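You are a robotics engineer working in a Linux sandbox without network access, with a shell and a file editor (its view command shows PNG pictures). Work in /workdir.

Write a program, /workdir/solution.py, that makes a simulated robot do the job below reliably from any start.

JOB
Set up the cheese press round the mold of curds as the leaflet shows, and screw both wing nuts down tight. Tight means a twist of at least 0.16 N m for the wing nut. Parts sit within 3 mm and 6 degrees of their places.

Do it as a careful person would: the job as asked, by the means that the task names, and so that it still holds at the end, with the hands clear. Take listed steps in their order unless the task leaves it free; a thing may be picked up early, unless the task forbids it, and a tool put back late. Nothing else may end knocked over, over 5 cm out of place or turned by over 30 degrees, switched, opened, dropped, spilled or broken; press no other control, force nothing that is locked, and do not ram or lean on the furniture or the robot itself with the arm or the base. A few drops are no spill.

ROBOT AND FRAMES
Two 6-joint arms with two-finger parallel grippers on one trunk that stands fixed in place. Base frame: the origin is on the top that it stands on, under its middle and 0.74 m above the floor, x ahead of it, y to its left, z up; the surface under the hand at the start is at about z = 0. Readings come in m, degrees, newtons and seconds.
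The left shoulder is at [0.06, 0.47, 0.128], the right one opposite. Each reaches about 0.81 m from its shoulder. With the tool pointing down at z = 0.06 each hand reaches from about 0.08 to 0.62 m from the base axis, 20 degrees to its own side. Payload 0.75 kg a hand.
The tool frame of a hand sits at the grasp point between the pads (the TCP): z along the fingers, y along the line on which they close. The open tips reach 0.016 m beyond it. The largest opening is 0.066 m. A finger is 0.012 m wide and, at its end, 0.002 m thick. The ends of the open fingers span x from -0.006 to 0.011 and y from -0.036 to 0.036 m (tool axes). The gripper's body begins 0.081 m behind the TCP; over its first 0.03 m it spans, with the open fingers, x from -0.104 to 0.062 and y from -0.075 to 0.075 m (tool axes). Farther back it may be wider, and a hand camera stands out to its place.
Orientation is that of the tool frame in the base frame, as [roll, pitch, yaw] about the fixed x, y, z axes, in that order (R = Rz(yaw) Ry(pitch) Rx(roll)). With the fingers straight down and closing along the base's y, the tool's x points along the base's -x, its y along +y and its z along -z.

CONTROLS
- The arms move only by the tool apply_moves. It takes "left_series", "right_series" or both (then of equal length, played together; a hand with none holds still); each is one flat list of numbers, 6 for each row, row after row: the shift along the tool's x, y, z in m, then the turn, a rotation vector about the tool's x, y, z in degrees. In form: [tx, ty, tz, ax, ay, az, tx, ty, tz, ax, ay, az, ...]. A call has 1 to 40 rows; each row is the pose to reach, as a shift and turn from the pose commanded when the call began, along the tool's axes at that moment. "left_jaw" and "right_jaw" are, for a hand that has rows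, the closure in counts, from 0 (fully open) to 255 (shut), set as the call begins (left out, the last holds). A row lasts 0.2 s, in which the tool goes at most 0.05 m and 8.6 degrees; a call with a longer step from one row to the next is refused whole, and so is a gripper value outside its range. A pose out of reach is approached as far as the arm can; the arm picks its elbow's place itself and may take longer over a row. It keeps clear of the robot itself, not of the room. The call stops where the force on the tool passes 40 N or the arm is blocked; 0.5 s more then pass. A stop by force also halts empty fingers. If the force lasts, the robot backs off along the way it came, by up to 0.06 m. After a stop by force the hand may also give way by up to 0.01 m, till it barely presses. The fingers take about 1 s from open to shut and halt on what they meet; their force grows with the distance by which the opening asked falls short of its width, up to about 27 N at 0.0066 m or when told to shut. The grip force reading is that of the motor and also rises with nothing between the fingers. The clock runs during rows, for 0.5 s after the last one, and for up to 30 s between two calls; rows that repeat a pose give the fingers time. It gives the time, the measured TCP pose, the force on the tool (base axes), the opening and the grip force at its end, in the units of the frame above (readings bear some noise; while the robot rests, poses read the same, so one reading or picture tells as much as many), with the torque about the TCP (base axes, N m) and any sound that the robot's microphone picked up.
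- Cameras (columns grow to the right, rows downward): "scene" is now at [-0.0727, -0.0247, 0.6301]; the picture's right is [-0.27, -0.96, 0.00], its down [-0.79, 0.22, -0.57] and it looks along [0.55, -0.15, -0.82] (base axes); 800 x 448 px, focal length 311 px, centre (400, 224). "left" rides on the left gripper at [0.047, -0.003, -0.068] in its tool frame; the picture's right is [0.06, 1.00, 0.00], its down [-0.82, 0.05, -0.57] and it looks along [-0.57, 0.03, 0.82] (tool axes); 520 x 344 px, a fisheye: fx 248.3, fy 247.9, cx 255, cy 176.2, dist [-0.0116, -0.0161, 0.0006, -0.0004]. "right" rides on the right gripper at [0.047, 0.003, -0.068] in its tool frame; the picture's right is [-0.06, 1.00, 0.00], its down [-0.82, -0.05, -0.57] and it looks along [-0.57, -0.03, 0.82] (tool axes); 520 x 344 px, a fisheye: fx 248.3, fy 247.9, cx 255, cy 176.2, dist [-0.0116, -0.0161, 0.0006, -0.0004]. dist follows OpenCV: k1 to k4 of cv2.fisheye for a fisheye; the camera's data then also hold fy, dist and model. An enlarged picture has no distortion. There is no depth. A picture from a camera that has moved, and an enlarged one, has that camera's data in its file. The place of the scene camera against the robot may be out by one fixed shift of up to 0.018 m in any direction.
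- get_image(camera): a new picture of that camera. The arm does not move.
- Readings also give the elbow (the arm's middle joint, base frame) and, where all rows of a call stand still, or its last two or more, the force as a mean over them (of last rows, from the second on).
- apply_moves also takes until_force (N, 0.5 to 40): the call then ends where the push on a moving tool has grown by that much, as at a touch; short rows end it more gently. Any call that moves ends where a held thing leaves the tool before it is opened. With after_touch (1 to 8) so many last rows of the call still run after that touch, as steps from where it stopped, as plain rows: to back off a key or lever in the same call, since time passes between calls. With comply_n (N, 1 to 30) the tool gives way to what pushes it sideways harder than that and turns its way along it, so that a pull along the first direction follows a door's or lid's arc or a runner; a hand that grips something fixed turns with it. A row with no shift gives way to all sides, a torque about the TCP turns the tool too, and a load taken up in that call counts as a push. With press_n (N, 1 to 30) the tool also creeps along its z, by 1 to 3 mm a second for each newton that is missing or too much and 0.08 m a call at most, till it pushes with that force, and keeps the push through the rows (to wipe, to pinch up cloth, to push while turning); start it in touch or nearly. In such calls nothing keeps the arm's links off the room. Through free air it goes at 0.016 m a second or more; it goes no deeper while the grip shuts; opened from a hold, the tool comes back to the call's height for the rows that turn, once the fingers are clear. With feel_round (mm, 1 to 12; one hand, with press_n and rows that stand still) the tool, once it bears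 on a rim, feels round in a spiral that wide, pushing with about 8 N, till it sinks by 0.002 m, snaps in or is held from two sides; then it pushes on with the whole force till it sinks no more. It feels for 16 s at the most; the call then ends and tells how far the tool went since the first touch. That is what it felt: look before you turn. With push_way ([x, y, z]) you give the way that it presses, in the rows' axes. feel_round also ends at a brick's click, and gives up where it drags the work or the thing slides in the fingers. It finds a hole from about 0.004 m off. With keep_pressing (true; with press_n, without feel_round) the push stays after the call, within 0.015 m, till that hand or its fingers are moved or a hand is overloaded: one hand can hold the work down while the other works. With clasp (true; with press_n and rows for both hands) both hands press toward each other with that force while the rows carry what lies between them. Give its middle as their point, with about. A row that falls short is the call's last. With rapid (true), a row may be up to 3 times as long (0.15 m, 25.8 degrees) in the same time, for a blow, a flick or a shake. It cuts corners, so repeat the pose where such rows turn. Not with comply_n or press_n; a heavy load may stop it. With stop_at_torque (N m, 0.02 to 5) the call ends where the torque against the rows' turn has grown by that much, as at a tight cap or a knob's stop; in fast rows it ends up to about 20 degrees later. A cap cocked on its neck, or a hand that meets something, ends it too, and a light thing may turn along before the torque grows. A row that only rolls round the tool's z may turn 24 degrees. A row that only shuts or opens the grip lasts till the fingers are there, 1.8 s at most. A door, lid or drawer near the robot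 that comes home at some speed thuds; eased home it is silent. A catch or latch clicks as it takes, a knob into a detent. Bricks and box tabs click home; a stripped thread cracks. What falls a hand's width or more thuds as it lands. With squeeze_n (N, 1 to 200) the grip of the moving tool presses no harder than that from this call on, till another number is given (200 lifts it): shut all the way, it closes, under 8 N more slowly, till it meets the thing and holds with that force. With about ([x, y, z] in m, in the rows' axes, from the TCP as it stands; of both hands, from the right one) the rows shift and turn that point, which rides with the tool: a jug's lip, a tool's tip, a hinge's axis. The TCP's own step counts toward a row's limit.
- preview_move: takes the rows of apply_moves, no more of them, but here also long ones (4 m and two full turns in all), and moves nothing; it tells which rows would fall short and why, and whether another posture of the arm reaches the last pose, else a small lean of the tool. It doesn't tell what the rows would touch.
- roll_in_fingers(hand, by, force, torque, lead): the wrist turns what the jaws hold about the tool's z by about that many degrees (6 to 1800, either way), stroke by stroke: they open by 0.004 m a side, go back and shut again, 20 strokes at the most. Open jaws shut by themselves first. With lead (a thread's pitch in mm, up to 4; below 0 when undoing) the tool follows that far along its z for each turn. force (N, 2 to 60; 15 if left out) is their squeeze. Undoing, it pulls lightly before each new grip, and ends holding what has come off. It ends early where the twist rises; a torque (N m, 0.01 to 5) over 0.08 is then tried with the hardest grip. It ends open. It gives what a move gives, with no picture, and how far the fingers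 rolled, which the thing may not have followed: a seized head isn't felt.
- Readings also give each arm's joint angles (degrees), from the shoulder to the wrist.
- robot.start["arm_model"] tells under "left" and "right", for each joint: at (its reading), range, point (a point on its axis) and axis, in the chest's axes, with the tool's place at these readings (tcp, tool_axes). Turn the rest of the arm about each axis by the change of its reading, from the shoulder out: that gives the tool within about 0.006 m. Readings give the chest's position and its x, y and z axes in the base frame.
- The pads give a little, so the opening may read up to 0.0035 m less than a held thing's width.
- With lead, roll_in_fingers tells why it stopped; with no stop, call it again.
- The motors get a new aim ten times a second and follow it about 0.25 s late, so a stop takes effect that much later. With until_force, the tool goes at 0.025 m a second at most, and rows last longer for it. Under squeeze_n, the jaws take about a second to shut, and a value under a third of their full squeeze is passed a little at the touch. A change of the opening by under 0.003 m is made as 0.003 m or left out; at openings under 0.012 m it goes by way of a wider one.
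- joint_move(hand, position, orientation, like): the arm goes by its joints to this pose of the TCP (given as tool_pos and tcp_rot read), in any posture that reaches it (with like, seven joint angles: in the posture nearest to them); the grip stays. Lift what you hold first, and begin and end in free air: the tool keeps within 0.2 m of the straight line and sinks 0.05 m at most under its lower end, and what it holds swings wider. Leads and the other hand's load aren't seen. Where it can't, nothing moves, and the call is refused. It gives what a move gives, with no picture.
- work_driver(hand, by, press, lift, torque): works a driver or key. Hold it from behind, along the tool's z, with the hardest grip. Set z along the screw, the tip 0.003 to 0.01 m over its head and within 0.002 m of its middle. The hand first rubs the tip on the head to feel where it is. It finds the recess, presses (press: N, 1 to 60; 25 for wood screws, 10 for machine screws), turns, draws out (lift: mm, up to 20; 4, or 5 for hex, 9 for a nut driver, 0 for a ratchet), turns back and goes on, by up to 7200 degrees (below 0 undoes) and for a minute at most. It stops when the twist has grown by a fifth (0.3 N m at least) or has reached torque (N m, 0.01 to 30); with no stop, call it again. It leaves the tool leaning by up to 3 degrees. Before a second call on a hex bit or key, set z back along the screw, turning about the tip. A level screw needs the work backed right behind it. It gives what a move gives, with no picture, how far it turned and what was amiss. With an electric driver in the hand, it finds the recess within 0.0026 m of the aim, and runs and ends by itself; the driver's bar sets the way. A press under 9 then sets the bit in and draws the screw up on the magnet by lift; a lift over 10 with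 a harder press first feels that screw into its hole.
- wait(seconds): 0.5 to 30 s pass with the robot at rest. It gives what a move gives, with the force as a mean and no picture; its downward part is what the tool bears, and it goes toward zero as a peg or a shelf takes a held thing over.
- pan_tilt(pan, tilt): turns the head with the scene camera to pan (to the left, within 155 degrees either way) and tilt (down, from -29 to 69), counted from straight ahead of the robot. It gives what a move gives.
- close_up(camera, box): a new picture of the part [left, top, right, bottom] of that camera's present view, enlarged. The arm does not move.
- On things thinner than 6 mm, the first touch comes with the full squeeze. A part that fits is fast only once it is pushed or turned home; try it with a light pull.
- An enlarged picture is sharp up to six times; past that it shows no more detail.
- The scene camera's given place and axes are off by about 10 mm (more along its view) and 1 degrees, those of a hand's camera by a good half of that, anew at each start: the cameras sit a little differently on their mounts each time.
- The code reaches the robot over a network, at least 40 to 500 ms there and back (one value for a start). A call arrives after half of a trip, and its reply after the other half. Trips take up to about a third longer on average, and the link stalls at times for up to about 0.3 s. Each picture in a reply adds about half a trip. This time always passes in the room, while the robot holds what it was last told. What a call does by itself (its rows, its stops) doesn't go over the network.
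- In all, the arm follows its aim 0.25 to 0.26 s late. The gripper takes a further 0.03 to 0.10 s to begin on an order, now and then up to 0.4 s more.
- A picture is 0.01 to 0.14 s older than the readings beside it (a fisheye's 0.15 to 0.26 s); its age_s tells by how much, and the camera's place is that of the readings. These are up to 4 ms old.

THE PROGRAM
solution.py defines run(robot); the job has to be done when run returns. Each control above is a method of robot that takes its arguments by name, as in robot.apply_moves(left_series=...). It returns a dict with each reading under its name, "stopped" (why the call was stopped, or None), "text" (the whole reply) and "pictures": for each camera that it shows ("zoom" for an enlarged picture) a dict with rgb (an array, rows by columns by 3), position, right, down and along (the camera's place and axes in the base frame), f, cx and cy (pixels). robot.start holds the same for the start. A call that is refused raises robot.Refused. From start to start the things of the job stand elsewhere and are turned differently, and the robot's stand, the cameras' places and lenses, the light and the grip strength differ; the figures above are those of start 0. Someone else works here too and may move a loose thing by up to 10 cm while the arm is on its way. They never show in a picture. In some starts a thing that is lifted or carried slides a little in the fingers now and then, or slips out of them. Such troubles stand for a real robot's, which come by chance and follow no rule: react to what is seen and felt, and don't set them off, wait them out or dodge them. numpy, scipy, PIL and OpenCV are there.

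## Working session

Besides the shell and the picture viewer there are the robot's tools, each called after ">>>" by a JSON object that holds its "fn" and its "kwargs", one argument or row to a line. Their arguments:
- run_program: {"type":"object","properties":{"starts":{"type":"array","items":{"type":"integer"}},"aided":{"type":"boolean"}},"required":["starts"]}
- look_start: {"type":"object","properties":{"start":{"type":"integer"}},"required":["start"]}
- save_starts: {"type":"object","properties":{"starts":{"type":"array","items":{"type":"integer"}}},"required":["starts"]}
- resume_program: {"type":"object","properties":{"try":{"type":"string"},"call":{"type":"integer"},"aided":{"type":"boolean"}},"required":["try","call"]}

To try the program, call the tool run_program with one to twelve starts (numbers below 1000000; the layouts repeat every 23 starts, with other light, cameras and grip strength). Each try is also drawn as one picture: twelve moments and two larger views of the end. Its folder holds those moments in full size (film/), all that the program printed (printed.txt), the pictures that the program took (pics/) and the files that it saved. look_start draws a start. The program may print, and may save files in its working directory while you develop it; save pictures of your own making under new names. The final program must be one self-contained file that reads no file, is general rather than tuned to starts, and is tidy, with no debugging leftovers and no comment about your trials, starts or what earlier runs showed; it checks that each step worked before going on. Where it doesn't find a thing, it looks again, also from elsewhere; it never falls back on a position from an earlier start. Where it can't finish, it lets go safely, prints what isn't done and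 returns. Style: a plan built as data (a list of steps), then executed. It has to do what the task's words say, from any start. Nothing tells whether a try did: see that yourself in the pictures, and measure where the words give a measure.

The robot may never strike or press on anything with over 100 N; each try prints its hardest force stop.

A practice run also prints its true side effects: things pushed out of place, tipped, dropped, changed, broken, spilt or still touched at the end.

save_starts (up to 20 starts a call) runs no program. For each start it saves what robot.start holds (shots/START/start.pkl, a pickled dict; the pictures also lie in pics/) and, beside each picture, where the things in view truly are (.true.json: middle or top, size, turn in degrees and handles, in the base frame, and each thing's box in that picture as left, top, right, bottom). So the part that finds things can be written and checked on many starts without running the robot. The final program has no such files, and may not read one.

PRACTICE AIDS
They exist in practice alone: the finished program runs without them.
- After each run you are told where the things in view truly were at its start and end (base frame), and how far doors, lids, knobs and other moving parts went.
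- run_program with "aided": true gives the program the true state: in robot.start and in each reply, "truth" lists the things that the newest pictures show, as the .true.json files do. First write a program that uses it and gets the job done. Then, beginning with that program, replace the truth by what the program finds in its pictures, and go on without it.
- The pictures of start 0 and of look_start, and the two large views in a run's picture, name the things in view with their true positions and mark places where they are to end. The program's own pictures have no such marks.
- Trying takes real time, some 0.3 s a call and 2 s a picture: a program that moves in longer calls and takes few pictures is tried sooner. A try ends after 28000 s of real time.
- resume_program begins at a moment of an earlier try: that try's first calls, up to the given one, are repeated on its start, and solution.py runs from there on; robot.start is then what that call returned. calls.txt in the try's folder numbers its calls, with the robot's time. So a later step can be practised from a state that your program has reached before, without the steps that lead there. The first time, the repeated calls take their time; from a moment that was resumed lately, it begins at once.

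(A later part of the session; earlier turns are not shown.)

```bash
cd /workdir; cat src/c_things* src/c_zkinds* src/d_arm*
```

```text
# ---------------------------------------------------------------- the press, the room and the gripper

SLAB = np.array([0.16, 0.25, 0.033])
ROD_SIDE, ROD_TOP = 0.1, 0.191
PRESS = Body([block(SLAB[0], SLAB[1], 0.003, SLAB[2], 0.003)]
             + [Tube(0, radius, bottom, top, (0, y)) for y in (-ROD_SIDE, ROD_SIDE)
                for radius, bottom, top in ((0.0039, SLAB[2], ROD_TOP - 2 * MM), (0.003, ROD_TOP - 2 * MM, ROD_TOP))])
LEAFLET = Body([Hull(corners((0.24, 0.42), (-0.3, 0.3), [0]) + corners((0.39, 0.42), (-0.3, 0.3), [0.27]))])
BOARD_TOP = 0.01
BOARD = Body([block(0.33, 0.28, 0, BOARD_TOP, 0.002)])
PEGS = Body([Tube(0, 0.004, BOARD_TOP, 0.018, (-0.115, y)) for y in (0.03, 0.09)])
TABLE = Body([block(3, 3, -0.1, 0)])
STAND = Body([Tube(0, 0.045, 0, 0.7)] + [Tube(0, 0.1, 0, 0.06, (0.06, y)) for y in (-0.47, 0.47)])

OPENING, TIP = 0.066, 0.016
FINGER = np.array(corners((-0.006, 0.007), (0, 0.002), [TIP]) + corners((-0.012, 0.036), (0.002, 0.03), [-0.062]))
PALM = np.array([[x, y, -0.1, 0.022] for x in (-0.012, 0.016) for y in np.linspace(-0.056, 0.056, 5)]
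                + [[0.05, 0, -0.078, 0.02], [-0.088, 0, -0.113, 0.029], [-0.055, 0, -0.125, 0.03],
                   [0, 0, -0.145, 0.045], [0, 0, -0.2, 0.05]])


def fingers(gap):
    """The two fingers in the tool's frame."""
    return Body([Hull((FINGER + [0, gap / 2, 0]) * [1, side, 1]) for side in (-1, 1)])


# ---------------------------------------------------------------- the parts, each with its origin under its middle

def millimetres(*sizes):
    return np.array(sizes) * MM


WING = millimetres((7.5, 2.4), (20, 8.4), (21, 10.5), (20.7, 19.5), (19.2, 22.2), (16, 22.8), (13.4, 21.2), (7.8, 12.2))
PAN = Body([Tube(*millimetres(*ring)) for ring in ((66.8, 69.8, 0, 21.7), (0, 68, 0, 3.5), (50.8, 53, 3, 6.3), (53, 54.5, 3, 10))])
MOLD = Body([Tube(*millimetres(47.5, 50, 1, 85)), Tube(*millimetres(0, 47.5, 0, 50))])
FOLLOWER = Body([Tube(*millimetres(0, 46, 1.5, 10)), Tube(*millimetres(0, 12.5, 10, 31.5))])
PUSHER = Body([Tube(*millimetres(13.5, 21, 0, 23)), Tube(*millimetres(0, 21, 23, 49.5))])
BAR = Body([block(*millimetres(240, 36, 0, 20))],
           [Tube(*millimetres(0, 5, 20, 20), (x, 0)) for x in (-ROD_SIDE, ROD_SIDE)])
COLLAR = Body([Tube(*millimetres(4.5, 11, 0.3, 13.7))])
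NUT = Body([Tube(*millimetres(4.3, 9, 0.2, 12.8))]
           + [Hull([(side * x, y, z) for x, z in WING for y in millimetres(-1.8, 1.8)]) for side in (-1, 1)])


def turns(tilts, yaw_step, spins=(0,), yaw_range=360):
    """Turns of a part: spun about its axis, tilted, then turned about the upright; in degrees."""
    return [turn('z', yaw * DEG) @ turn('x', tilted * DEG) @ turn('z', spin * DEG)
            for tilted in tilts for yaw in range(0, yaw_range, yaw_step) for spin in spins]


def pinches(place, width, depths, leans, slacks=(14,)):
    """Grips about a pose on a part, closing along its y and leaning about it; in mm and degrees.

    The depth is how far the finger tips reach beyond that pose, the slack how much wider they open.
    """
    return [Grip(place @ turn('y', np.pi + lean * DEG) @ shift(z=depth * MM - TIP), width * MM,
                 (width + slack) * MM, (depths[0] - depth) / 10 + (slacks[0] - slack) / 10)
            for depth in depths for lean in leans for slack in slacks]


def wall_pinches(radius, top, width, depth):
    return [grip for side in (-1, 1)
            for grip in pinches(shift(*millimetres(0, side * radius, top - depth + 7)), width, [7], range(-20, 21, 5))]


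def scoops(roll):
    """Grips on the wings of a nut that lies rolled onto one of them: the finger tips go right down to the table."""
    grips = []
    for side, lean in itertools.product((-90, 90), np.arange(-52.5, 53, 7.5)):
        depth = (7.5 - 6.5 * abs(np.sin(lean * DEG))) / np.cos(lean * DEG)
        grips += pinches(WING_TIPS @ turn('z', roll * DEG), 41, [depth], [side + lean], (14, 8))
    return [grip._replace(cost=grip.cost + 0.3, sink=2 * MM) for grip in grips]


# A kind of part has: its shape and number, its tint, the turns in which it usually or seldom lies, the
# turns that leave it alike, how far it may shift in the fingers, and grips to mount it and to turn it over.
Kind = collections.namedtuple('Kind', 'shape count tint usual odd symmetries play grips turning')
Grip = collections.namedtuple('Grip', 'T width opening cost sink', defaults=(0.0,))
UPRIGHT, ROUND, TWO_WAYS = [np.eye(4)], turns([0], 10), turns([0], 180)
SOME_LEAN, ANY_LEAN = np.arange(-30, 31, 7.5), np.arange(-180, 180, 7.5)
WING_TIPS = shift(z=15 * MM) @ turn('z', np.pi / 2)
PLAY = (3, 0.7, 3, 3, 8, 3)
KINDS = {
    'pan': Kind(PAN, 1, 'plain', UPRIGHT, [], ROUND, (1.5, 0.4, 2, 0.4, 0.6, 3), wall_pinches(68.3, 22, 3, 15), []),
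    'mold': Kind(MOLD, 1, 'plain', UPRIGHT, [], ROUND, PLAY, wall_pinches(48.75, 85, 3, 24), []),
    'follower': Kind(FOLLOWER, 1, 'yellow', UPRIGHT, [], ROUND, PLAY, pinches(shift(z=23 * MM), 25, [8], SOME_LEAN), []),
    'pusher': Kind(PUSHER, 1, 'wood', UPRIGHT + turns([90], 15), [turn('x', np.pi)], ROUND, PLAY,
                   pinches(shift(z=32 * MM), 42, [12], SOME_LEAN, (16, 10)),
                   pinches(shift(z=28 * MM), 42, [10], ANY_LEAN, (16, 10))),
    'bar': Kind(BAR, 1, 'brown', turns([0], 4, yaw_range=180), [], TWO_WAYS, PLAY,
                pinches(shift(z=10 * MM), 36, [6, 4], range(-25, 26, 5), (16, 10)), []),
    'collar': Kind(COLLAR, 2, 'black', UPRIGHT + turns([45], 30) + turns([90], 30, yaw_range=180), turns([25, 65], 30),
                   ROUND + [shift(z=14 * MM) @ T for T in turns([180], 10)], PLAY,
                   pinches(shift(z=7 * MM), 22, [5, 3, 1], SOME_LEAN, (14, 8)),
                   pinches(shift(z=7 * MM), 22, [5, 3, 1], ANY_LEAN, (14, 8))),
    'nut': Kind(NUT, 2, 'yellow', turns([0], 20, yaw_range=180) + turns([90, 135], 20),
                turns([25, 65, 115, 160], 20) + turns([90], 20, (-20, 20)), TWO_WAYS, (3, 1, 3, 9, 9, 9),
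                pinches(shift(z=10 * MM), 18, [6, 4], [0], (14, 8)),
                pinches(WING_TIPS, 42, [7, 5, 3], ANY_LEAN, (14, 8)) + scoops(-20) + scoops(20)
                + [grip for side in (-1, 1) for grip in pinches(
                    shift(z=6.5 * MM) @ turn('x', side * np.pi / 2), 13, [6, 4], (-20, -10, 0, 10, 20, 160, 170, 180, 190, 200), (10, 6))]),
}


def name_of(body):
    return next(name for name, kind in KINDS.items() if kind.shape.solids is body.solids)


def kind_of(body):
    return KINDS[name_of(body)]


def upright(body):
    """The body in that of its like poses which has its top most nearly up."""
    return body.at(max((body.T @ T for T in kind_of(body).symmetries), key=lambda T: round(T[2, 2], 6)))


def squared(body, level):
    """The body stood exactly upright on a level."""
    return body.at(shift(*body.T[:2, 3], level) @ turn('z', heading(body.T)))


# ---------------------------------------------------------------- arms

JOINTS = [0, 1, 3, 4, 5, 6]
TOOL_AXES = pose([[0, 0, 1], [0, 1, 0], [-1, 0, 0]])
ELBOW_CRANK = np.arctan2(0.06, 0.3)
DEAD_BAND = np.array([0.1, 0.3, 0.4, 0.22, 0.18, 0.1]) * DEG
DEAD_BAND_BY_REACH = np.array([0, 1.1, 0, 0, 0, 0]) * DEG


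class Linkage:
    """The kinematics of an arm with a given shoulder, link lengths and errors of its joint readings."""

    def __init__(self, shoulder, links, offsets=np.zeros(6)):
        self.shoulder, self.links, self.offsets = shoulder, links, offsets

    def frames(self, q):
        """The frames at the elbow, at the wrist and at the tool."""
        a = np.moveaxis(q + self.offsets, -1, 0)
        upper, fore, hand = self.links
        elbow = (self.shoulder @ turn('z', a[0]) @ turn('y', a[1] + ELBOW_CRANK) @ shift(z=upper)
                 @ turn('y', a[2] - ELBOW_CRANK - np.pi / 2))
        wrist = elbow @ shift(fore) @ turn('x', a[3]) @ turn('y', a[4])
        return elbow, wrist, wrist @ turn('x', a[5]) @ shift(hand) @ TOOL_AXES

    def forward(self, q):
        return self.frames(q)[2]

    def solve(self, T):
        """The joint readings for tool poses, not a number where they are out of reach."""
        upper, fore, hand = self.links
        T = inverse(self.shoulder) @ T
        x, y, z = np.moveaxis(T[..., :3, 3] - hand * T[..., :3, 2], -1, 0)
        waist, level = np.arctan2(y, x), np.hypot(x, y)
        cosine = (level ** 2 + z ** 2 - upper ** 2 - fore ** 2) / (2 * upper * fore)
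        bend = np.arccos(np.where(np.abs(cosine) <= 1, cosine, np.nan))
        lean = np.arctan2(level, z) - np.arctan2(fore * np.sin(bend), upper + fore * np.cos(bend))
        rest = turn('y', np.pi / 2 - lean - bend) @ turn('z', -waist) @ T @ TOOL_AXES.T
        angles = [waist, lean - ELBOW_CRANK, bend + ELBOW_CRANK, np.arctan2(rest[..., 1, 0], -rest[..., 2, 0]),
                  np.arccos(np.clip(rest[..., 0, 0], -1, 1)), np.arctan2(rest[..., 0, 1], rest[..., 0, 2])]
        return wrapped(np.stack(angles, -1) - self.offsets)


class Friction:
    """A Kalman filter for each joint: how far its command leads its reading, and how wide its dead band is."""

    def __init__(self):
        self.scale = np.ones(6)
        self.forget()

    def forget(self):
        self.lead = np.zeros(6)
        self.doubt = np.tile(np.diag([DEG, 0.35]) ** 2, (6, 1, 1))

    def learn(self, band, moved):
        size, moving = np.linalg.norm(moved), np.abs(moved) > 0.15 * DEG
        self.doubt += np.diag([0.04 * DEG + 0.03 * size, 0.01 + 0.1 * size]) ** 2
        slopes = np.stack([np.ones(6), band * np.sign(np.where(moving, moved, self.lead))], -1)
        slopes *= (moving | (np.abs(self.lead) > band * self.scale))[:, None]
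        shared = np.einsum('nij,nj->ni', self.doubt, slopes)
        gain = shared / ((shared * slopes).sum(1, keepdims=True) + (0.2 * DEG) ** 2)
        miss = self.lead - slopes[:, 1] * self.scale
        self.lead -= gain[:, 0] * miss
        self.scale = np.clip(self.scale + gain[:, 1] * miss, 0.3, 2.5)
        self.doubt -= gain[:, :, None] * shared[:, None]


class Arm(Linkage):
    """One arm as calibrated. Its linkage `given` is the one by which the robot reads and commands it."""

    def __init__(self, robot, side):
        self.robot, self.side, self.readings = robot, side, robot.start
        self.outward = 1 if side == 'left' else -1
        model = robot.start['arm_model'][side]
        shoulder, elbow, wrist = np.array(model['point'])[[1, 3, 5]]
        super().__init__(pose(position=shoulder + np.round(robot.start['chest position'], 3)),
                         np.linalg.norm([elbow - shoulder, wrist - elbow, model['tcp'] - wrist], axis=1))
        self.given = Linkage(self.shoulder, self.links)
        self.limits = np.array(model['range'])[JOINTS] * DEG
        self.limits[2], self.limits[4, 0] = (24 * DEG, 156 * DEG), 12 * DEG
        self.lens = robot.start['pictures'][side]
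        self.mount = self.given_mount = inverse(self.T) @ camera_pose(self.lens)
        self.friction = Friction()
        self.white = self.load = self.move = None

    def leeway(self, q):
        """How far joint angles are from the limits, a stretched elbow and a straight wrist."""
        return np.nan_to_num(np.minimum(q - self.limits[:, 0], self.limits[:, 1] - q).min(-1), nan=-1.0)

    @property
    def q(self):
        turned = Rotation.from_euler('xyz', self.readings[self.side + '_tcp_rot'], degrees=True)
        return self.given.solve(pose(turned.as_matrix(), self.readings[self.side + '_tool_pos']))

    @property
    def T(self):
        return self.forward(self.q)

    @property
    def gap(self):
        return self.readings[self.side + '_finger_gap']

    @property
    def grips(self):
        """Whether the fingers are shut on something."""
        return self.gap > 0.7 * MM and self.readings[self.side + '_gripper_force'] > 8

    @property
    def force(self):
        return np.array(self.readings[self.side + '_ft_force'])

    @property
    def twist(self):
        """The torque against a roll about the tool's z."""
        return -self.T[:3, 2] @ self.readings[self.side + '_ft_torque']

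    def look(self, points):
        """An enlarged picture from the hand's camera of the part of its view that holds the points."""
        local = carry(inverse(self.T @ self.mount), points)
        angles = np.arctan2(np.linalg.norm(local[:, :2], axis=1, keepdims=True), local[:, 2:])
        pixels = self.lens['f'] * angles * unit(local[:, :2]) + [self.lens['cx'], self.lens['cy']]
        inset = np.array([60, 0])
        box = framed(pixels, inset, np.array(self.lens['rgb'].shape[1::-1]) - inset, 50)
        picture = self.robot.close_up(camera=self.side, box=box)['pictures']['zoom']
        return View(picture, self.T @ self.mount, self.white, [fingers(self.gap).at(self.T)] + self.carried())

    def carried(self):
        return [self.load.at(self.T @ self.load.T)] if self.load else []

    def dead_band(self, q):
        wrist = self.frames(q)[1][..., :2, 3]
        reach = np.linalg.norm(wrist - self.shoulder[:2, 3], axis=-1, keepdims=True)
        return DEAD_BAND + DEAD_BAND_BY_REACH * np.maximum(reach - 0.18, 0)

    def command(self, rows, **options):
        """One call with rows in the robot's terms. Returns why it was stopped, if it was."""
        self.readings = self.robot.apply_moves(**{self.side + '_series': np.ravel(rows).tolist()}, **options)
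        if self.readings['stopped']:
            self.friction.forget()
        elif 'out of reach' in self.readings['text']:
            self.friction.forget()
            raise Setback(f'the {self.side} arm cannot reach there')
        return self.readings['stopped']

    def roll(self, angle, step=22 * DEG, **options):
        """Turns the last joint and leaves the commands of the others as they are."""
        rows = 1 + int(abs(angle) / step)
        shares = np.minimum(np.arange(1, rows + 3) / rows, 1)
        aim = self.q + self.friction.lead + angle * np.eye(6)[5]
        stopped = self.command(np.outer(shares, angle / DEG * np.eye(6)[5]), **options)
        if not stopped:
            self.friction.lead = aim - self.q
        return stopped

    def set_gap(self, gap):
        self.roll(0.0, **{self.side + '_jaw': int(round(255 * (1 - np.clip(gap / OPENING, 0, 1))))})
        self.friction.doubt[:, 0, 0] += (0.3 * DEG) ** 2

    def send(self, path, free=True, **options):
        """One call that takes the joints along a path, leading each by its friction.

        Nothing is learnt from it unless the hand is free. Returns why it was stopped, if it was.
        """
        before, friction = self.q, self.friction
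        bands, aims, last = self.dead_band(path) * friction.scale, [], before
        lead = np.clip(friction.lead, -bands[0], bands[0])
        for q, band in zip(path, bands):
            moving = np.abs(q - last) > 0.06 * DEG
            lead, last = np.where(moving, np.sign(q - last) * band, lead), np.where(moving, q, last)
            aims.append(q + lead)
        steps = inverse(self.given.forward(before + friction.lead)) @ self.given.forward(np.array(aims))
        stopped = self.command(difference(steps, np.eye(4)) / ([1] * 3 + [DEG] * 3), **options)
        if not stopped:
            friction.lead = aims[-1] - self.q
            if free:
                friction.learn(self.dead_band(self.q), self.q - before)
        return stopped
```

```bash
cd /workdir; cat src/e_motion* src/f_fit* src/f_search* src/g_calibrate*
```

```text
# ---------------------------------------------------------------- ways through the room

ROW_SHIFT, ROW_TURN = 0.035, 7 * DEG
JOINT_COST = np.array([1.0, 1.0, 1.0, 0.3, 0.4, 0.15])


def hand_balls(gap, load=None):
    """Balls (x, y, z, radius) that fill the gripper and its load, in the tool's frame."""
    fine = fingers(gap).skin(3 * MM)
    points = [fingers(gap).skin(12 * MM), fine[fine[:, 2] > 6 * MM]] + ([load.skin(12 * MM)] if load else [])
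    return np.concatenate([PALM, np.pad(np.concatenate(points), ((0, 0), (0, 1)))])


def clearance(arm, q, balls, obstacles):
    """How far the arm stays from the obstacles, for each row of joint angles."""
    elbow, wrist, tool = arm.frames(q)
    forearm = carry(elbow, np.linspace(0.06, 0.26, 6)[:, None] * [1, 0, 0])
    centres = np.concatenate([carry(tool, balls[:, :3]), forearm], -2)
    radii = np.concatenate([balls[:, 3], np.full(6, 0.04)])
    return np.min([(body.distance(centres, 0.08) - radii).min(-1) for body in obstacles], 0)


def joint_line(arm, a, b, step=ROW_SHIFT, turn_step=ROW_TURN):
    """Rows from joint angles a to b, none of which moves the tool by more than a step."""
    tools = arm.forward(np.linspace(a, b, 21))
    moves = difference(inverse(tools[:-1]) @ tools[1:], np.eye(4))
    rows = 20 * max(np.linalg.norm(moves[:, :3], axis=1).max() / step,
                    np.linalg.norm(moves[:, 3:], axis=1).max() / turn_step)
    return np.linspace(a, b, int(rows) + 2)[1:]


def detours(arm, ends):
    """Joint angles beside the line between two ends, drawn back and up, with the tool's lean kept."""
    lifts = shift(*np.transpose(corners((0, -0.08, -0.15), [0], (0.02, 0.06, 0.11, 0.17))))
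    steps = np.array([[waist * arm.outward, shoulder, elbow, 0, -shoulder - elbow, 0] for waist, shoulder, elbow
                      in corners((0, 18), (0, -7, -15, -28, -45), (-15, 0, 15, 35))]) * DEG
    vias = (np.linspace(*ends, 3)[:, None] + steps).reshape(-1, 6)
    vias[:, 4] = np.minimum(vias[:, 4], arm.limits[4, 1] - 4 * DEG)
    vias = np.concatenate([vias, arm.solve(lifts[:, None] @ arm.forward(ends)).reshape(-1, 6)])
    return vias[arm.leeway(vias) > 3 * DEG]


def route(arm, goal, balls, obstacles, margin, allowed=None):
    """The corners of the shortest way to joint angles that keeps a margin round the obstacles."""
    ends = np.array([arm.q, goal])
    vias = detours(arm, ends)
    if allowed:
        vias = vias[allowed(arm.forward(vias))]
    stops = np.concatenate([ends, vias[clearance(arm, vias, balls, obstacles) > margin + 5 * MM]])
    needed = np.minimum(clearance(arm, stops, balls, obstacles) - 2 * MM, margin)
    costs = np.linalg.norm((stops[:, None] - stops) * JOINT_COST, axis=-1) + 0.1
    clear = set()

    def blocked(i, j):
        q = joint_line(arm, stops[i], stops[j], 12 * MM, 6 * DEG)
        if allowed and not allowed(arm.forward(q)).all():
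            return True
        gone = np.arange(1, len(q) + 1)
        wanted = np.minimum(margin, np.minimum(needed[i] + 2 * MM * gone, needed[j] + 2 * MM * (len(q) - gone)))
        return any(np.any(clearance(arm, q[k::4], balls, obstacles) < wanted[k::4]) for k in (2, 0, 1, 3) if k < len(q))

    for _ in range(400):
        before = dijkstra(costs, indices=0, return_predecessors=True)[1]
        if before[1] < 0:
            break
        way = [1]
        while way[0]:
            way.insert(0, before[way[0]])
        for i, j in zip(way, way[1:]):
            if (i, j) not in clear and blocked(i, j):
                costs[i, j] = np.inf
                costs[[i, j]] *= 1.05
                break
            clear.add((i, j))
        else:
            return stops[way[1:]]
    raise Setback(f'the {arm.side} arm finds no free way')


def follow(arm, goal, step=ROW_SHIFT, **options):
    """Moves straight by the joints and comes to rest. Returns why it was stopped, if it was."""
    rows = np.concatenate([joint_line(arm, arm.q, goal, step), [goal]])
    for part in np.array_split(rows, 1 + len(rows) // 40):
        stopped = arm.send(part, **options)
        if stopped:
            return stopped
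    return None


def slide(arm, T, step=10 * MM, **options):
    """Takes the tool along a straight line to a pose near by."""
    start = arm.T
    whole = difference(T, start)
    rows = 1 + int(max(np.linalg.norm(whole[:3]) / step, np.linalg.norm(whole[3:]) / (4 * DEG)))
    path = arm.solve(np.array([nudged(start, whole * share) for share in np.linspace(0, 1, rows + 1)[1:]]))
    if not np.isfinite(path).all() or np.abs(np.diff([arm.q, *path], axis=0)).max() > 45 * DEG:
        raise Setback(f'the {arm.side} arm cannot reach there')
    stopped = arm.send(path[[*range(rows), -1]], **options)
    if stopped:
        raise Setback(f'the {arm.side} arm was stopped: {stopped}')


def align(arm, T, points, tolerance):
    """Corrects the tool's pose till some points that ride with it are where that pose would have them."""
    def miss():
        return np.linalg.norm((carry(T, points) - carry(arm.T, points)) * [1, 1, 0.5], axis=-1).max()

    for attempt in range(6):
        if miss() < tolerance:
            return
        slide(arm, T)
        if attempt and miss() > 6 * MM:
            raise Setback(f'the {arm.side} hand is held back')


def viewpoints(arm, aim, distance, obstacles, margin, chance, size=1500):
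    """Joint angles, drawn by chance, from which the hand's camera looks down on a point."""
    draw = chance.uniform
    tools = (turn('z', draw(-np.pi, np.pi, size)) @ turn('y', np.pi + draw(0, 50 * DEG, size))
             @ turn('z', draw(-np.pi, np.pi, size)))
    sights = distance * draw(0.8, 1.2, (size, 1)) * unit(draw([-0.25, -0.6, 1], [0.25, -0.25, 1], (size, 3)))
    tools[:, :3, 3] = aim - np.einsum('nij,nj->ni', tools[:, :3, :3], carry(arm.mount, sights))
    q = arm.solve(tools)
    q = q[(arm.leeway(q) > 8 * DEG) & (unit((tools @ arm.mount)[:, :3, 3] - aim)[:, 2] > 0.7)]
    return q[clearance(arm, q, hand_balls(OPENING), obstacles) > margin]


# ---------------------------------------------------------------- fitting shapes to pictures

def settle(T, spread, gather, reaches):
    """Moves a pose till its points lie on what is seen of them; returns it with its information matrix.

    The pose is known beforehand to within spread, along and about its own axes. gather(T, reach)
    lists what is seen within reach as (view, points, pixels, normals, weights).
    """
    basis = np.kron(np.eye(2), T[:3, :3])
    origin, prior = T, basis @ np.diag(1 / np.square(spread)) @ basis.T
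    for reach in reaches:
        sightings = [(view, carry(inverse(T), points), *rest) for view, points, *rest in gather(T, reach)]
        for softness in (0.8, 0.5, 0.3, 0.3):
            information, pull = prior.copy(), prior @ difference(T, origin)
            for view, points, pixels, normals, weights in sightings:
                points = carry(T, points)
                seen = view.project(points)
                misses = ((seen - pixels) * normals).sum(-1)
                slopes = np.stack([((view.project(points + 1e-5 * way) - seen) * normals).sum(-1) / 1e-5
                                   for way in np.eye(3)], -1)
                slopes = np.concatenate([slopes, np.cross(points - T[:3, 3], slopes)], -1)
                scale = view.scale(T[:3, 3])
                weights = weights / (1 + (misses / max(softness * reach * scale, 0.8)) ** 2) ** 2
                weights = weights / (1 + (scale * max(0.3 * MM, 0.3 * reach)) ** 2)
                information += slopes.T @ (slopes * weights[:, None])
                pull += slopes.T @ (misses * weights)
            T = nudged(T, -np.linalg.solve(information, pull))
    return T, information


def edge_sightings(body, view, reach, others=()):
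    """The edges that a picture shows within reach of a body's outline."""
    scale = view.scale(body.centre)
    others = [other for other in (*others, *view.screens) if other.solids is not body.solids]
    points, tangents = body.outline(view.eye, max(4 / scale, np.linalg.norm(body.half) / 25), others)
    shown = view.shows(points, 4)
    if not shown.any():
        return []
    pixels, normals, contrast = view.edges(points[shown], tangents[shown], max(reach * scale, 1.5))
    return [(view, points[shown], pixels, normals, np.clip(contrast / 0.06 - 0.2, 0, 1))]


def fitted(body, views, spread, reaches, others=(), pivot=None):
    """The body, moved till its outline lies on the edges in the pictures.

    The spread (mm and degrees) holds for the pivot, a pose that moves with the body. Reaches are in mm.
    """
    pivot = shift(*body.centre) if pivot is None else pivot
    fixed = inverse(pivot) @ body.T

    def gather(T, reach):
        return [sighting for view in views for sighting in edge_sightings(body.at(T @ fixed), view, reach, others)]
    return body.at(settle(pivot, spread * UNITS, gather, millimetres(*reaches))[0] @ fixed)


def edge_support(body, view, others=()):
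    """The share of a body's outline that the picture bears out."""
    for _, points, pixels, _, weights in edge_sightings(body, view, 1.2 * MM, others):
        misses = np.linalg.norm(view.project(points) - pixels, axis=1)
        return np.mean(weights * np.exp(-(misses / (1 + 0.5 * MM * view.scale(body.centre))) ** 2))
    return 0.0


def best_fit(body, view, spread, others, pivot):
    """The fit that a picture bears out best, tried from several sides of a guess, as (support, body)."""
    def fit(step):
        start = body.at(pivot @ nudged(np.eye(4), 1.4 * step * UNITS) @ inverse(pivot) @ body.T)
        found = fitted(start, [view], spread, (3, 2, 1, 1), others, pivot)
        return edge_support(found, view, others) - 0.06 * step.any(), found

    steps = [np.zeros(6), *np.diag(spread), *-np.diag(spread)]
    return max((fit(step) for step in steps), key=lambda pair: pair[0])


# ---------------------------------------------------------------- searching pictures for shapes

def above(value, width):
    return 0.5 + 0.5 * np.tanh(value / width)


def tinted(rgb, white, tint):
    """How well each pixel has a tint, as a number from 0 to 1."""
    r, g, b = np.moveaxis(np.log((rgb + 8) / (white + 8)), -1, 0)
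    red, yellow = r - g, g - b
    return {
        'blue': lambda: above(-0.1 - red, 0.04),
        'yellow': lambda: above(yellow - 0.65, 0.15),
        'brown': lambda: above(red - 0.6 * yellow - 0.13, 0.05) * above(0.8 - yellow, 0.1),
        'wood': lambda: above(yellow - 1.25 * red - 0.1, 0.06) * above(0.7 - yellow, 0.1) * above(red - 0.02, 0.04),
        'black': lambda: above(-1.0 - g, 0.25) * above(0.3 - yellow, 0.1),
        'plain': lambda: above(0.13 - red, 0.04) * above(red + 0.12, 0.04),
    }[tint]().astype(np.float32)


def edge_field(rgb):
    """Two pictures that hold the strength and twice the direction of the edges."""
    scaled = np.log(rgb + 25)
    down, right = np.gradient(blurred(scaled, 0.6), axis=(0, 1))
    field = np.stack([(down ** 2 - right ** 2).sum(-1), 2 * (down * right).sum(-1)], -1)
    return blurred(field / (np.linalg.norm(field, axis=-1, keepdims=True) + 0.06 ** 2), 0.7)


def stencil(body, view, cell, half):
    """What edge_field and a tint would show of a body on the level of its centre, half cells round it."""
    def flat(points):
        return (view.on_level(view.project(points), body.centre[2]) - body.centre)[:, :2] / cell + half

    points, tangents = body.outline(view.eye, 1.5 * cell)
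    along = unit(flat(points + 0.1 * MM * tangents) - flat(points))
    edges = np.zeros((2 * half + 1, 2 * half + 1, 2))
    np.add.at(edges, tuple(np.clip(np.round(flat(points)), 0, 2 * half).astype(int).T),
              np.stack([along[:, 1] ** 2 - along[:, 0] ** 2, -2 * along[:, 0] * along[:, 1]], -1))
    inside = np.zeros(edges.shape[:2], np.uint8)
    for rim in body.rims:
        cv2.fillConvexPoly(inside, cv2.convexHull(np.round(flat(carry(body.T, rim))[:, ::-1]).astype(np.int32)), 1)
    around = cv2.dilate(inside, np.ones((7, 7))) - inside
    return np.dstack([edges / len(points), 0.5 * (inside / inside.sum() - around / around.sum())]).astype(np.float32)


def search(shape, turns, view, middle, radius, tint=None):
    """For each turn of a shape, the two places near a point where the picture shows it best, as (merit, body)."""
    size = np.linalg.norm(shape.half)
    cell = np.clip(size / 24, 0.9 * MM, 2.6 * MM)
    half = int(1.3 * size / cell) + 4
    steps = np.arange(-2 * (half + int(radius / cell)), 2 * (half + int(radius / cell)) + 1) * cell / 2
    rgb = blurred(view.from_above(shift(*middle), steps, steps), 0.8)[::2, ::2]
    features = np.dstack([edge_field(rgb), tinted(rgb, view.white, tint) if tint else 0 * rgb[..., 0]]).astype(np.float32)
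    found = []
    for T in turns:
        body = shape.at(shift(*middle) @ T @ shift(*-shape.middle))
        match = cv2.matchTemplate(features, stencil(body, view, cell, half), cv2.TM_CCORR)
        for _ in range(2):
            row, column = np.unravel_index(match.argmax(), match.shape)
            offset = (np.array([row, column]) - len(match) // 2) * cell
            found.append((match[row, column], body.at(shift(*offset) @ body.T)))
            cv2.circle(match, (int(column), int(row)), int(size / cell), 0, -1)
    return found


def crossing(eyes, points):
    """The point that is nearest to the lines from the eyes through the points."""
    rays = unit(np.array(points) - eyes)
    aside = np.eye(3) - rays[:, :, None] * rays[:, None]
    return np.linalg.solve(aside.sum(0), np.einsum('nij,nj->i', aside, eyes))


def recognised(kind, views, guess, others):
    """The part as pictures from several sides show it near a guess, and how well they bear it out."""
    def judged(body):
        body = fitted(body, views, [4, 4, 4, 12, 12, 12], (3, 2, 1.5, 1, 1), others)
        return np.mean([edge_support(body, view, others) for view in views]), body

    finds = zip(*(search(kind.shape, kind.usual + kind.odd, view, guess.centre, 0.02)[::2] for view in views))
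    starts = [guess]
    for find in sorted(finds, key=lambda find: -sum(merit for merit, _ in find))[:6]:
        centres = [body.centre for _, body in find]
        body = find[0][1]
        starts.append(body.at(shift(*crossing([view.eye for view in views], centres) - body.centre) @ body.T))
    return judged(max(map(judged, starts), key=lambda pair: pair[0])[1])


# ---------------------------------------------------------------- calibration

GRAIN = 0.8 * MM
ARM_SPREAD = np.array([15 * MM, 15 * MM, 2 * MM, 0.25 * DEG, 0.25 * DEG, 0]
                      + [3 * DEG] * 6 + [8 * MM] * 3 + [0.7 * DEG] * 3)


def find_slab(view):
    """The pose of the press: its slab is the rectangle with less colour than the table round it."""
    xs, ys = np.arange(-0.35, 0.35, 2 * MM), np.arange(-0.45, 0.45, 2 * MM)
    best = []
    for yaw in np.arange(-30, 31, 3) * DEG:
        T = shift(0.33, 0, SLAB[2]) @ turn('z', yaw)
        rgb = view.from_above(T, xs, ys)
        pale = np.log(rgb.min(-1) + 10) - 0.7 * np.log(rgb.max(-1) + 10)
        rows, columns = np.round(SLAB[:2] / (2 * MM)).astype(int)
        inside = cv2.blur(pale, (columns, rows))
        sides = [np.roll(cv2.blur(pale, size), way * offset, axis) for way in (-1, 1)
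                 for size, offset, axis in (((columns, 8), rows // 2 + 12, 0), ((8, rows), columns // 2 + 6, 1))]
        merit = inside - 0.5 * np.max(sides, 0) - 0.5 * np.mean(sides, 0)
        merit *= (np.abs(xs[:, None]) < 0.13) & (np.abs(ys) < 0.2)
        i, j = np.unravel_index(merit.argmax(), merit.shape)
        best.append((merit[i, j], T @ shift(xs[i], ys[j], -SLAB[2])))
    return max(best, key=lambda found: found[0])[1]


def slab_top(view, press):
    """The top of the slab as a picture shows it, spread out flat."""
    xs, ys = (np.arange(-count, count + 1) * GRAIN for count in (SLAB[:2] / 2 / GRAIN).astype(int) - 4)
    return view.from_above(press @ shift(z=SLAB[2]), xs, ys)


def marble_sightings(T, marble, view, reach):
    """Where a picture shows patches of the slab's veins, which marble holds as seen from above."""
    top, border, half = T @ shift(z=SLAB[2]), int(reach / GRAIN) + 2, 18 if reach > 5 * MM else 11
    xs, ys = ((np.arange(-border, count + border) - count // 2) * GRAIN for count in marble.shape)
    seen = view.from_above(top, xs, ys).mean(-1)
    points, found = [], []
    for i, j in itertools.product(*(np.arange(half, count - half, 20) for count in marble.shape)):
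        patch = marble[i - half:i + half + 1, j - half:j + half + 1]
        window = seen[i - half:i + half + 1 + 2 * border, j - half:j + half + 1 + 2 * border]
        match = cv2.matchTemplate(window, patch, cv2.TM_CCOEFF_NORMED)
        a, b = np.unravel_index(match.argmax(), match.shape)
        if match[a, b] > 0.7 and 0 < min(a, b) and max(a, b) < 2 * border:
            points.append([xs[i + border], ys[j + border], 0])
            found.append([xs[i + a] + GRAIN * peak(*match[a - 1:a + 2, b]),
                          ys[j + b] + GRAIN * peak(*match[a, b - 1:b + 2]), 0])
    if len(points) < 6:
        raise Setback('the hand camera does not see the slab')
    points, pixels = carry(top, points), view.project(carry(top, found))
    return [(view, points, pixels, np.tile(normal, (len(points), 1)), np.full(len(points), 4.0))
            for normal in np.eye(2)]


def camera_by_press(view, press, marble):
    """The true pose of a hand's camera, and the matrix that weighs the press's misplacement as seen by it."""
    def gather(T, reach):
        edges = edge_sightings(PRESS.at(T), view, reach) if reach < 2 * MM else []
        return marble_sightings(T, marble, view, max(reach, 2 * MM)) + edges
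    T, information = settle(press, [0.03] * 3 + [0.1] * 3, gather, np.array([45, 15, 4, 2, 1, 1]) * MM)
    spread = inverse(information) + np.diag([0.2 * MM] * 3 + [0.05 * DEG] * 3) ** 2
    return press @ inverse(T) @ view.T, np.linalg.cholesky(inverse(spread)).T


def with_errors(arm, errors):
    """An arm's linkage and its camera's mount, given the errors of its shoulder, joints and mount."""
    linkage = Linkage(nudged(arm.given.shoulder, errors[:6]), arm.links, errors[6:12])
    return linkage, arm.given_mount @ nudged(np.eye(4), errors[12:])


def camera_model(arm, q, errors):
    linkage, mount = with_errors(arm, errors)
    return linkage.forward(q) @ mount


def telling_poses(arm, press, obstacles, count):
    """Joint angles from which the hand's camera sees the slab, chosen to tell the arm's errors apart."""
    q = viewpoints(arm, carry(press, SLAB[2] * UP), 0.25, obstacles, 0.05, np.random.default_rng(0))
    plain = inverse(camera_model(arm, q, 0 * ARM_SPREAD))
    slopes = np.stack([difference(inverse(press) @ camera_model(arm, q, errors) @ plain @ press, np.eye(4))
                       for errors in np.diag(ARM_SPREAD / 100)], -1) * 100
    slopes = slopes / np.array([0.3 * MM] * 3 + [0.1 * DEG] * 3)[:, None]
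    gains, information, chosen = np.swapaxes(slopes, 1, 2) @ slopes, np.eye(len(ARM_SPREAD)), []
    for _ in range(count):
        chosen.append(np.linalg.slogdet(information + gains)[1].argmax())
        information = information + gains[chosen[-1]]
        gains[chosen[-1]] = 0
    return sorted(q[chosen], key=lambda angles: angles[5] * arm.outward)


def adjust_arm(arm, press, sights):
    """Sets an arm's errors so as to explain its sights of the press. Returns what is left unexplained."""
    q, cameras, weights = (np.array(column) for column in zip(*sights))

    def misses(scaled):
        misplaced = difference(camera_model(arm, q, scaled * ARM_SPREAD) @ inverse(cameras) @ press, press)
        return np.concatenate([scaled, np.einsum('nij,nj->ni', weights, misplaced).ravel()])

    result = least_squares(misses, least_squares(misses, 0 * ARM_SPREAD).x, loss='soft_l1', f_scale=2)
    linkage, arm.mount = with_errors(arm, result.x * ARM_SPREAD)
    arm.shoulder, arm.offsets = linkage.shoulder, linkage.offsets
    return np.median(np.abs(result.fun))
```

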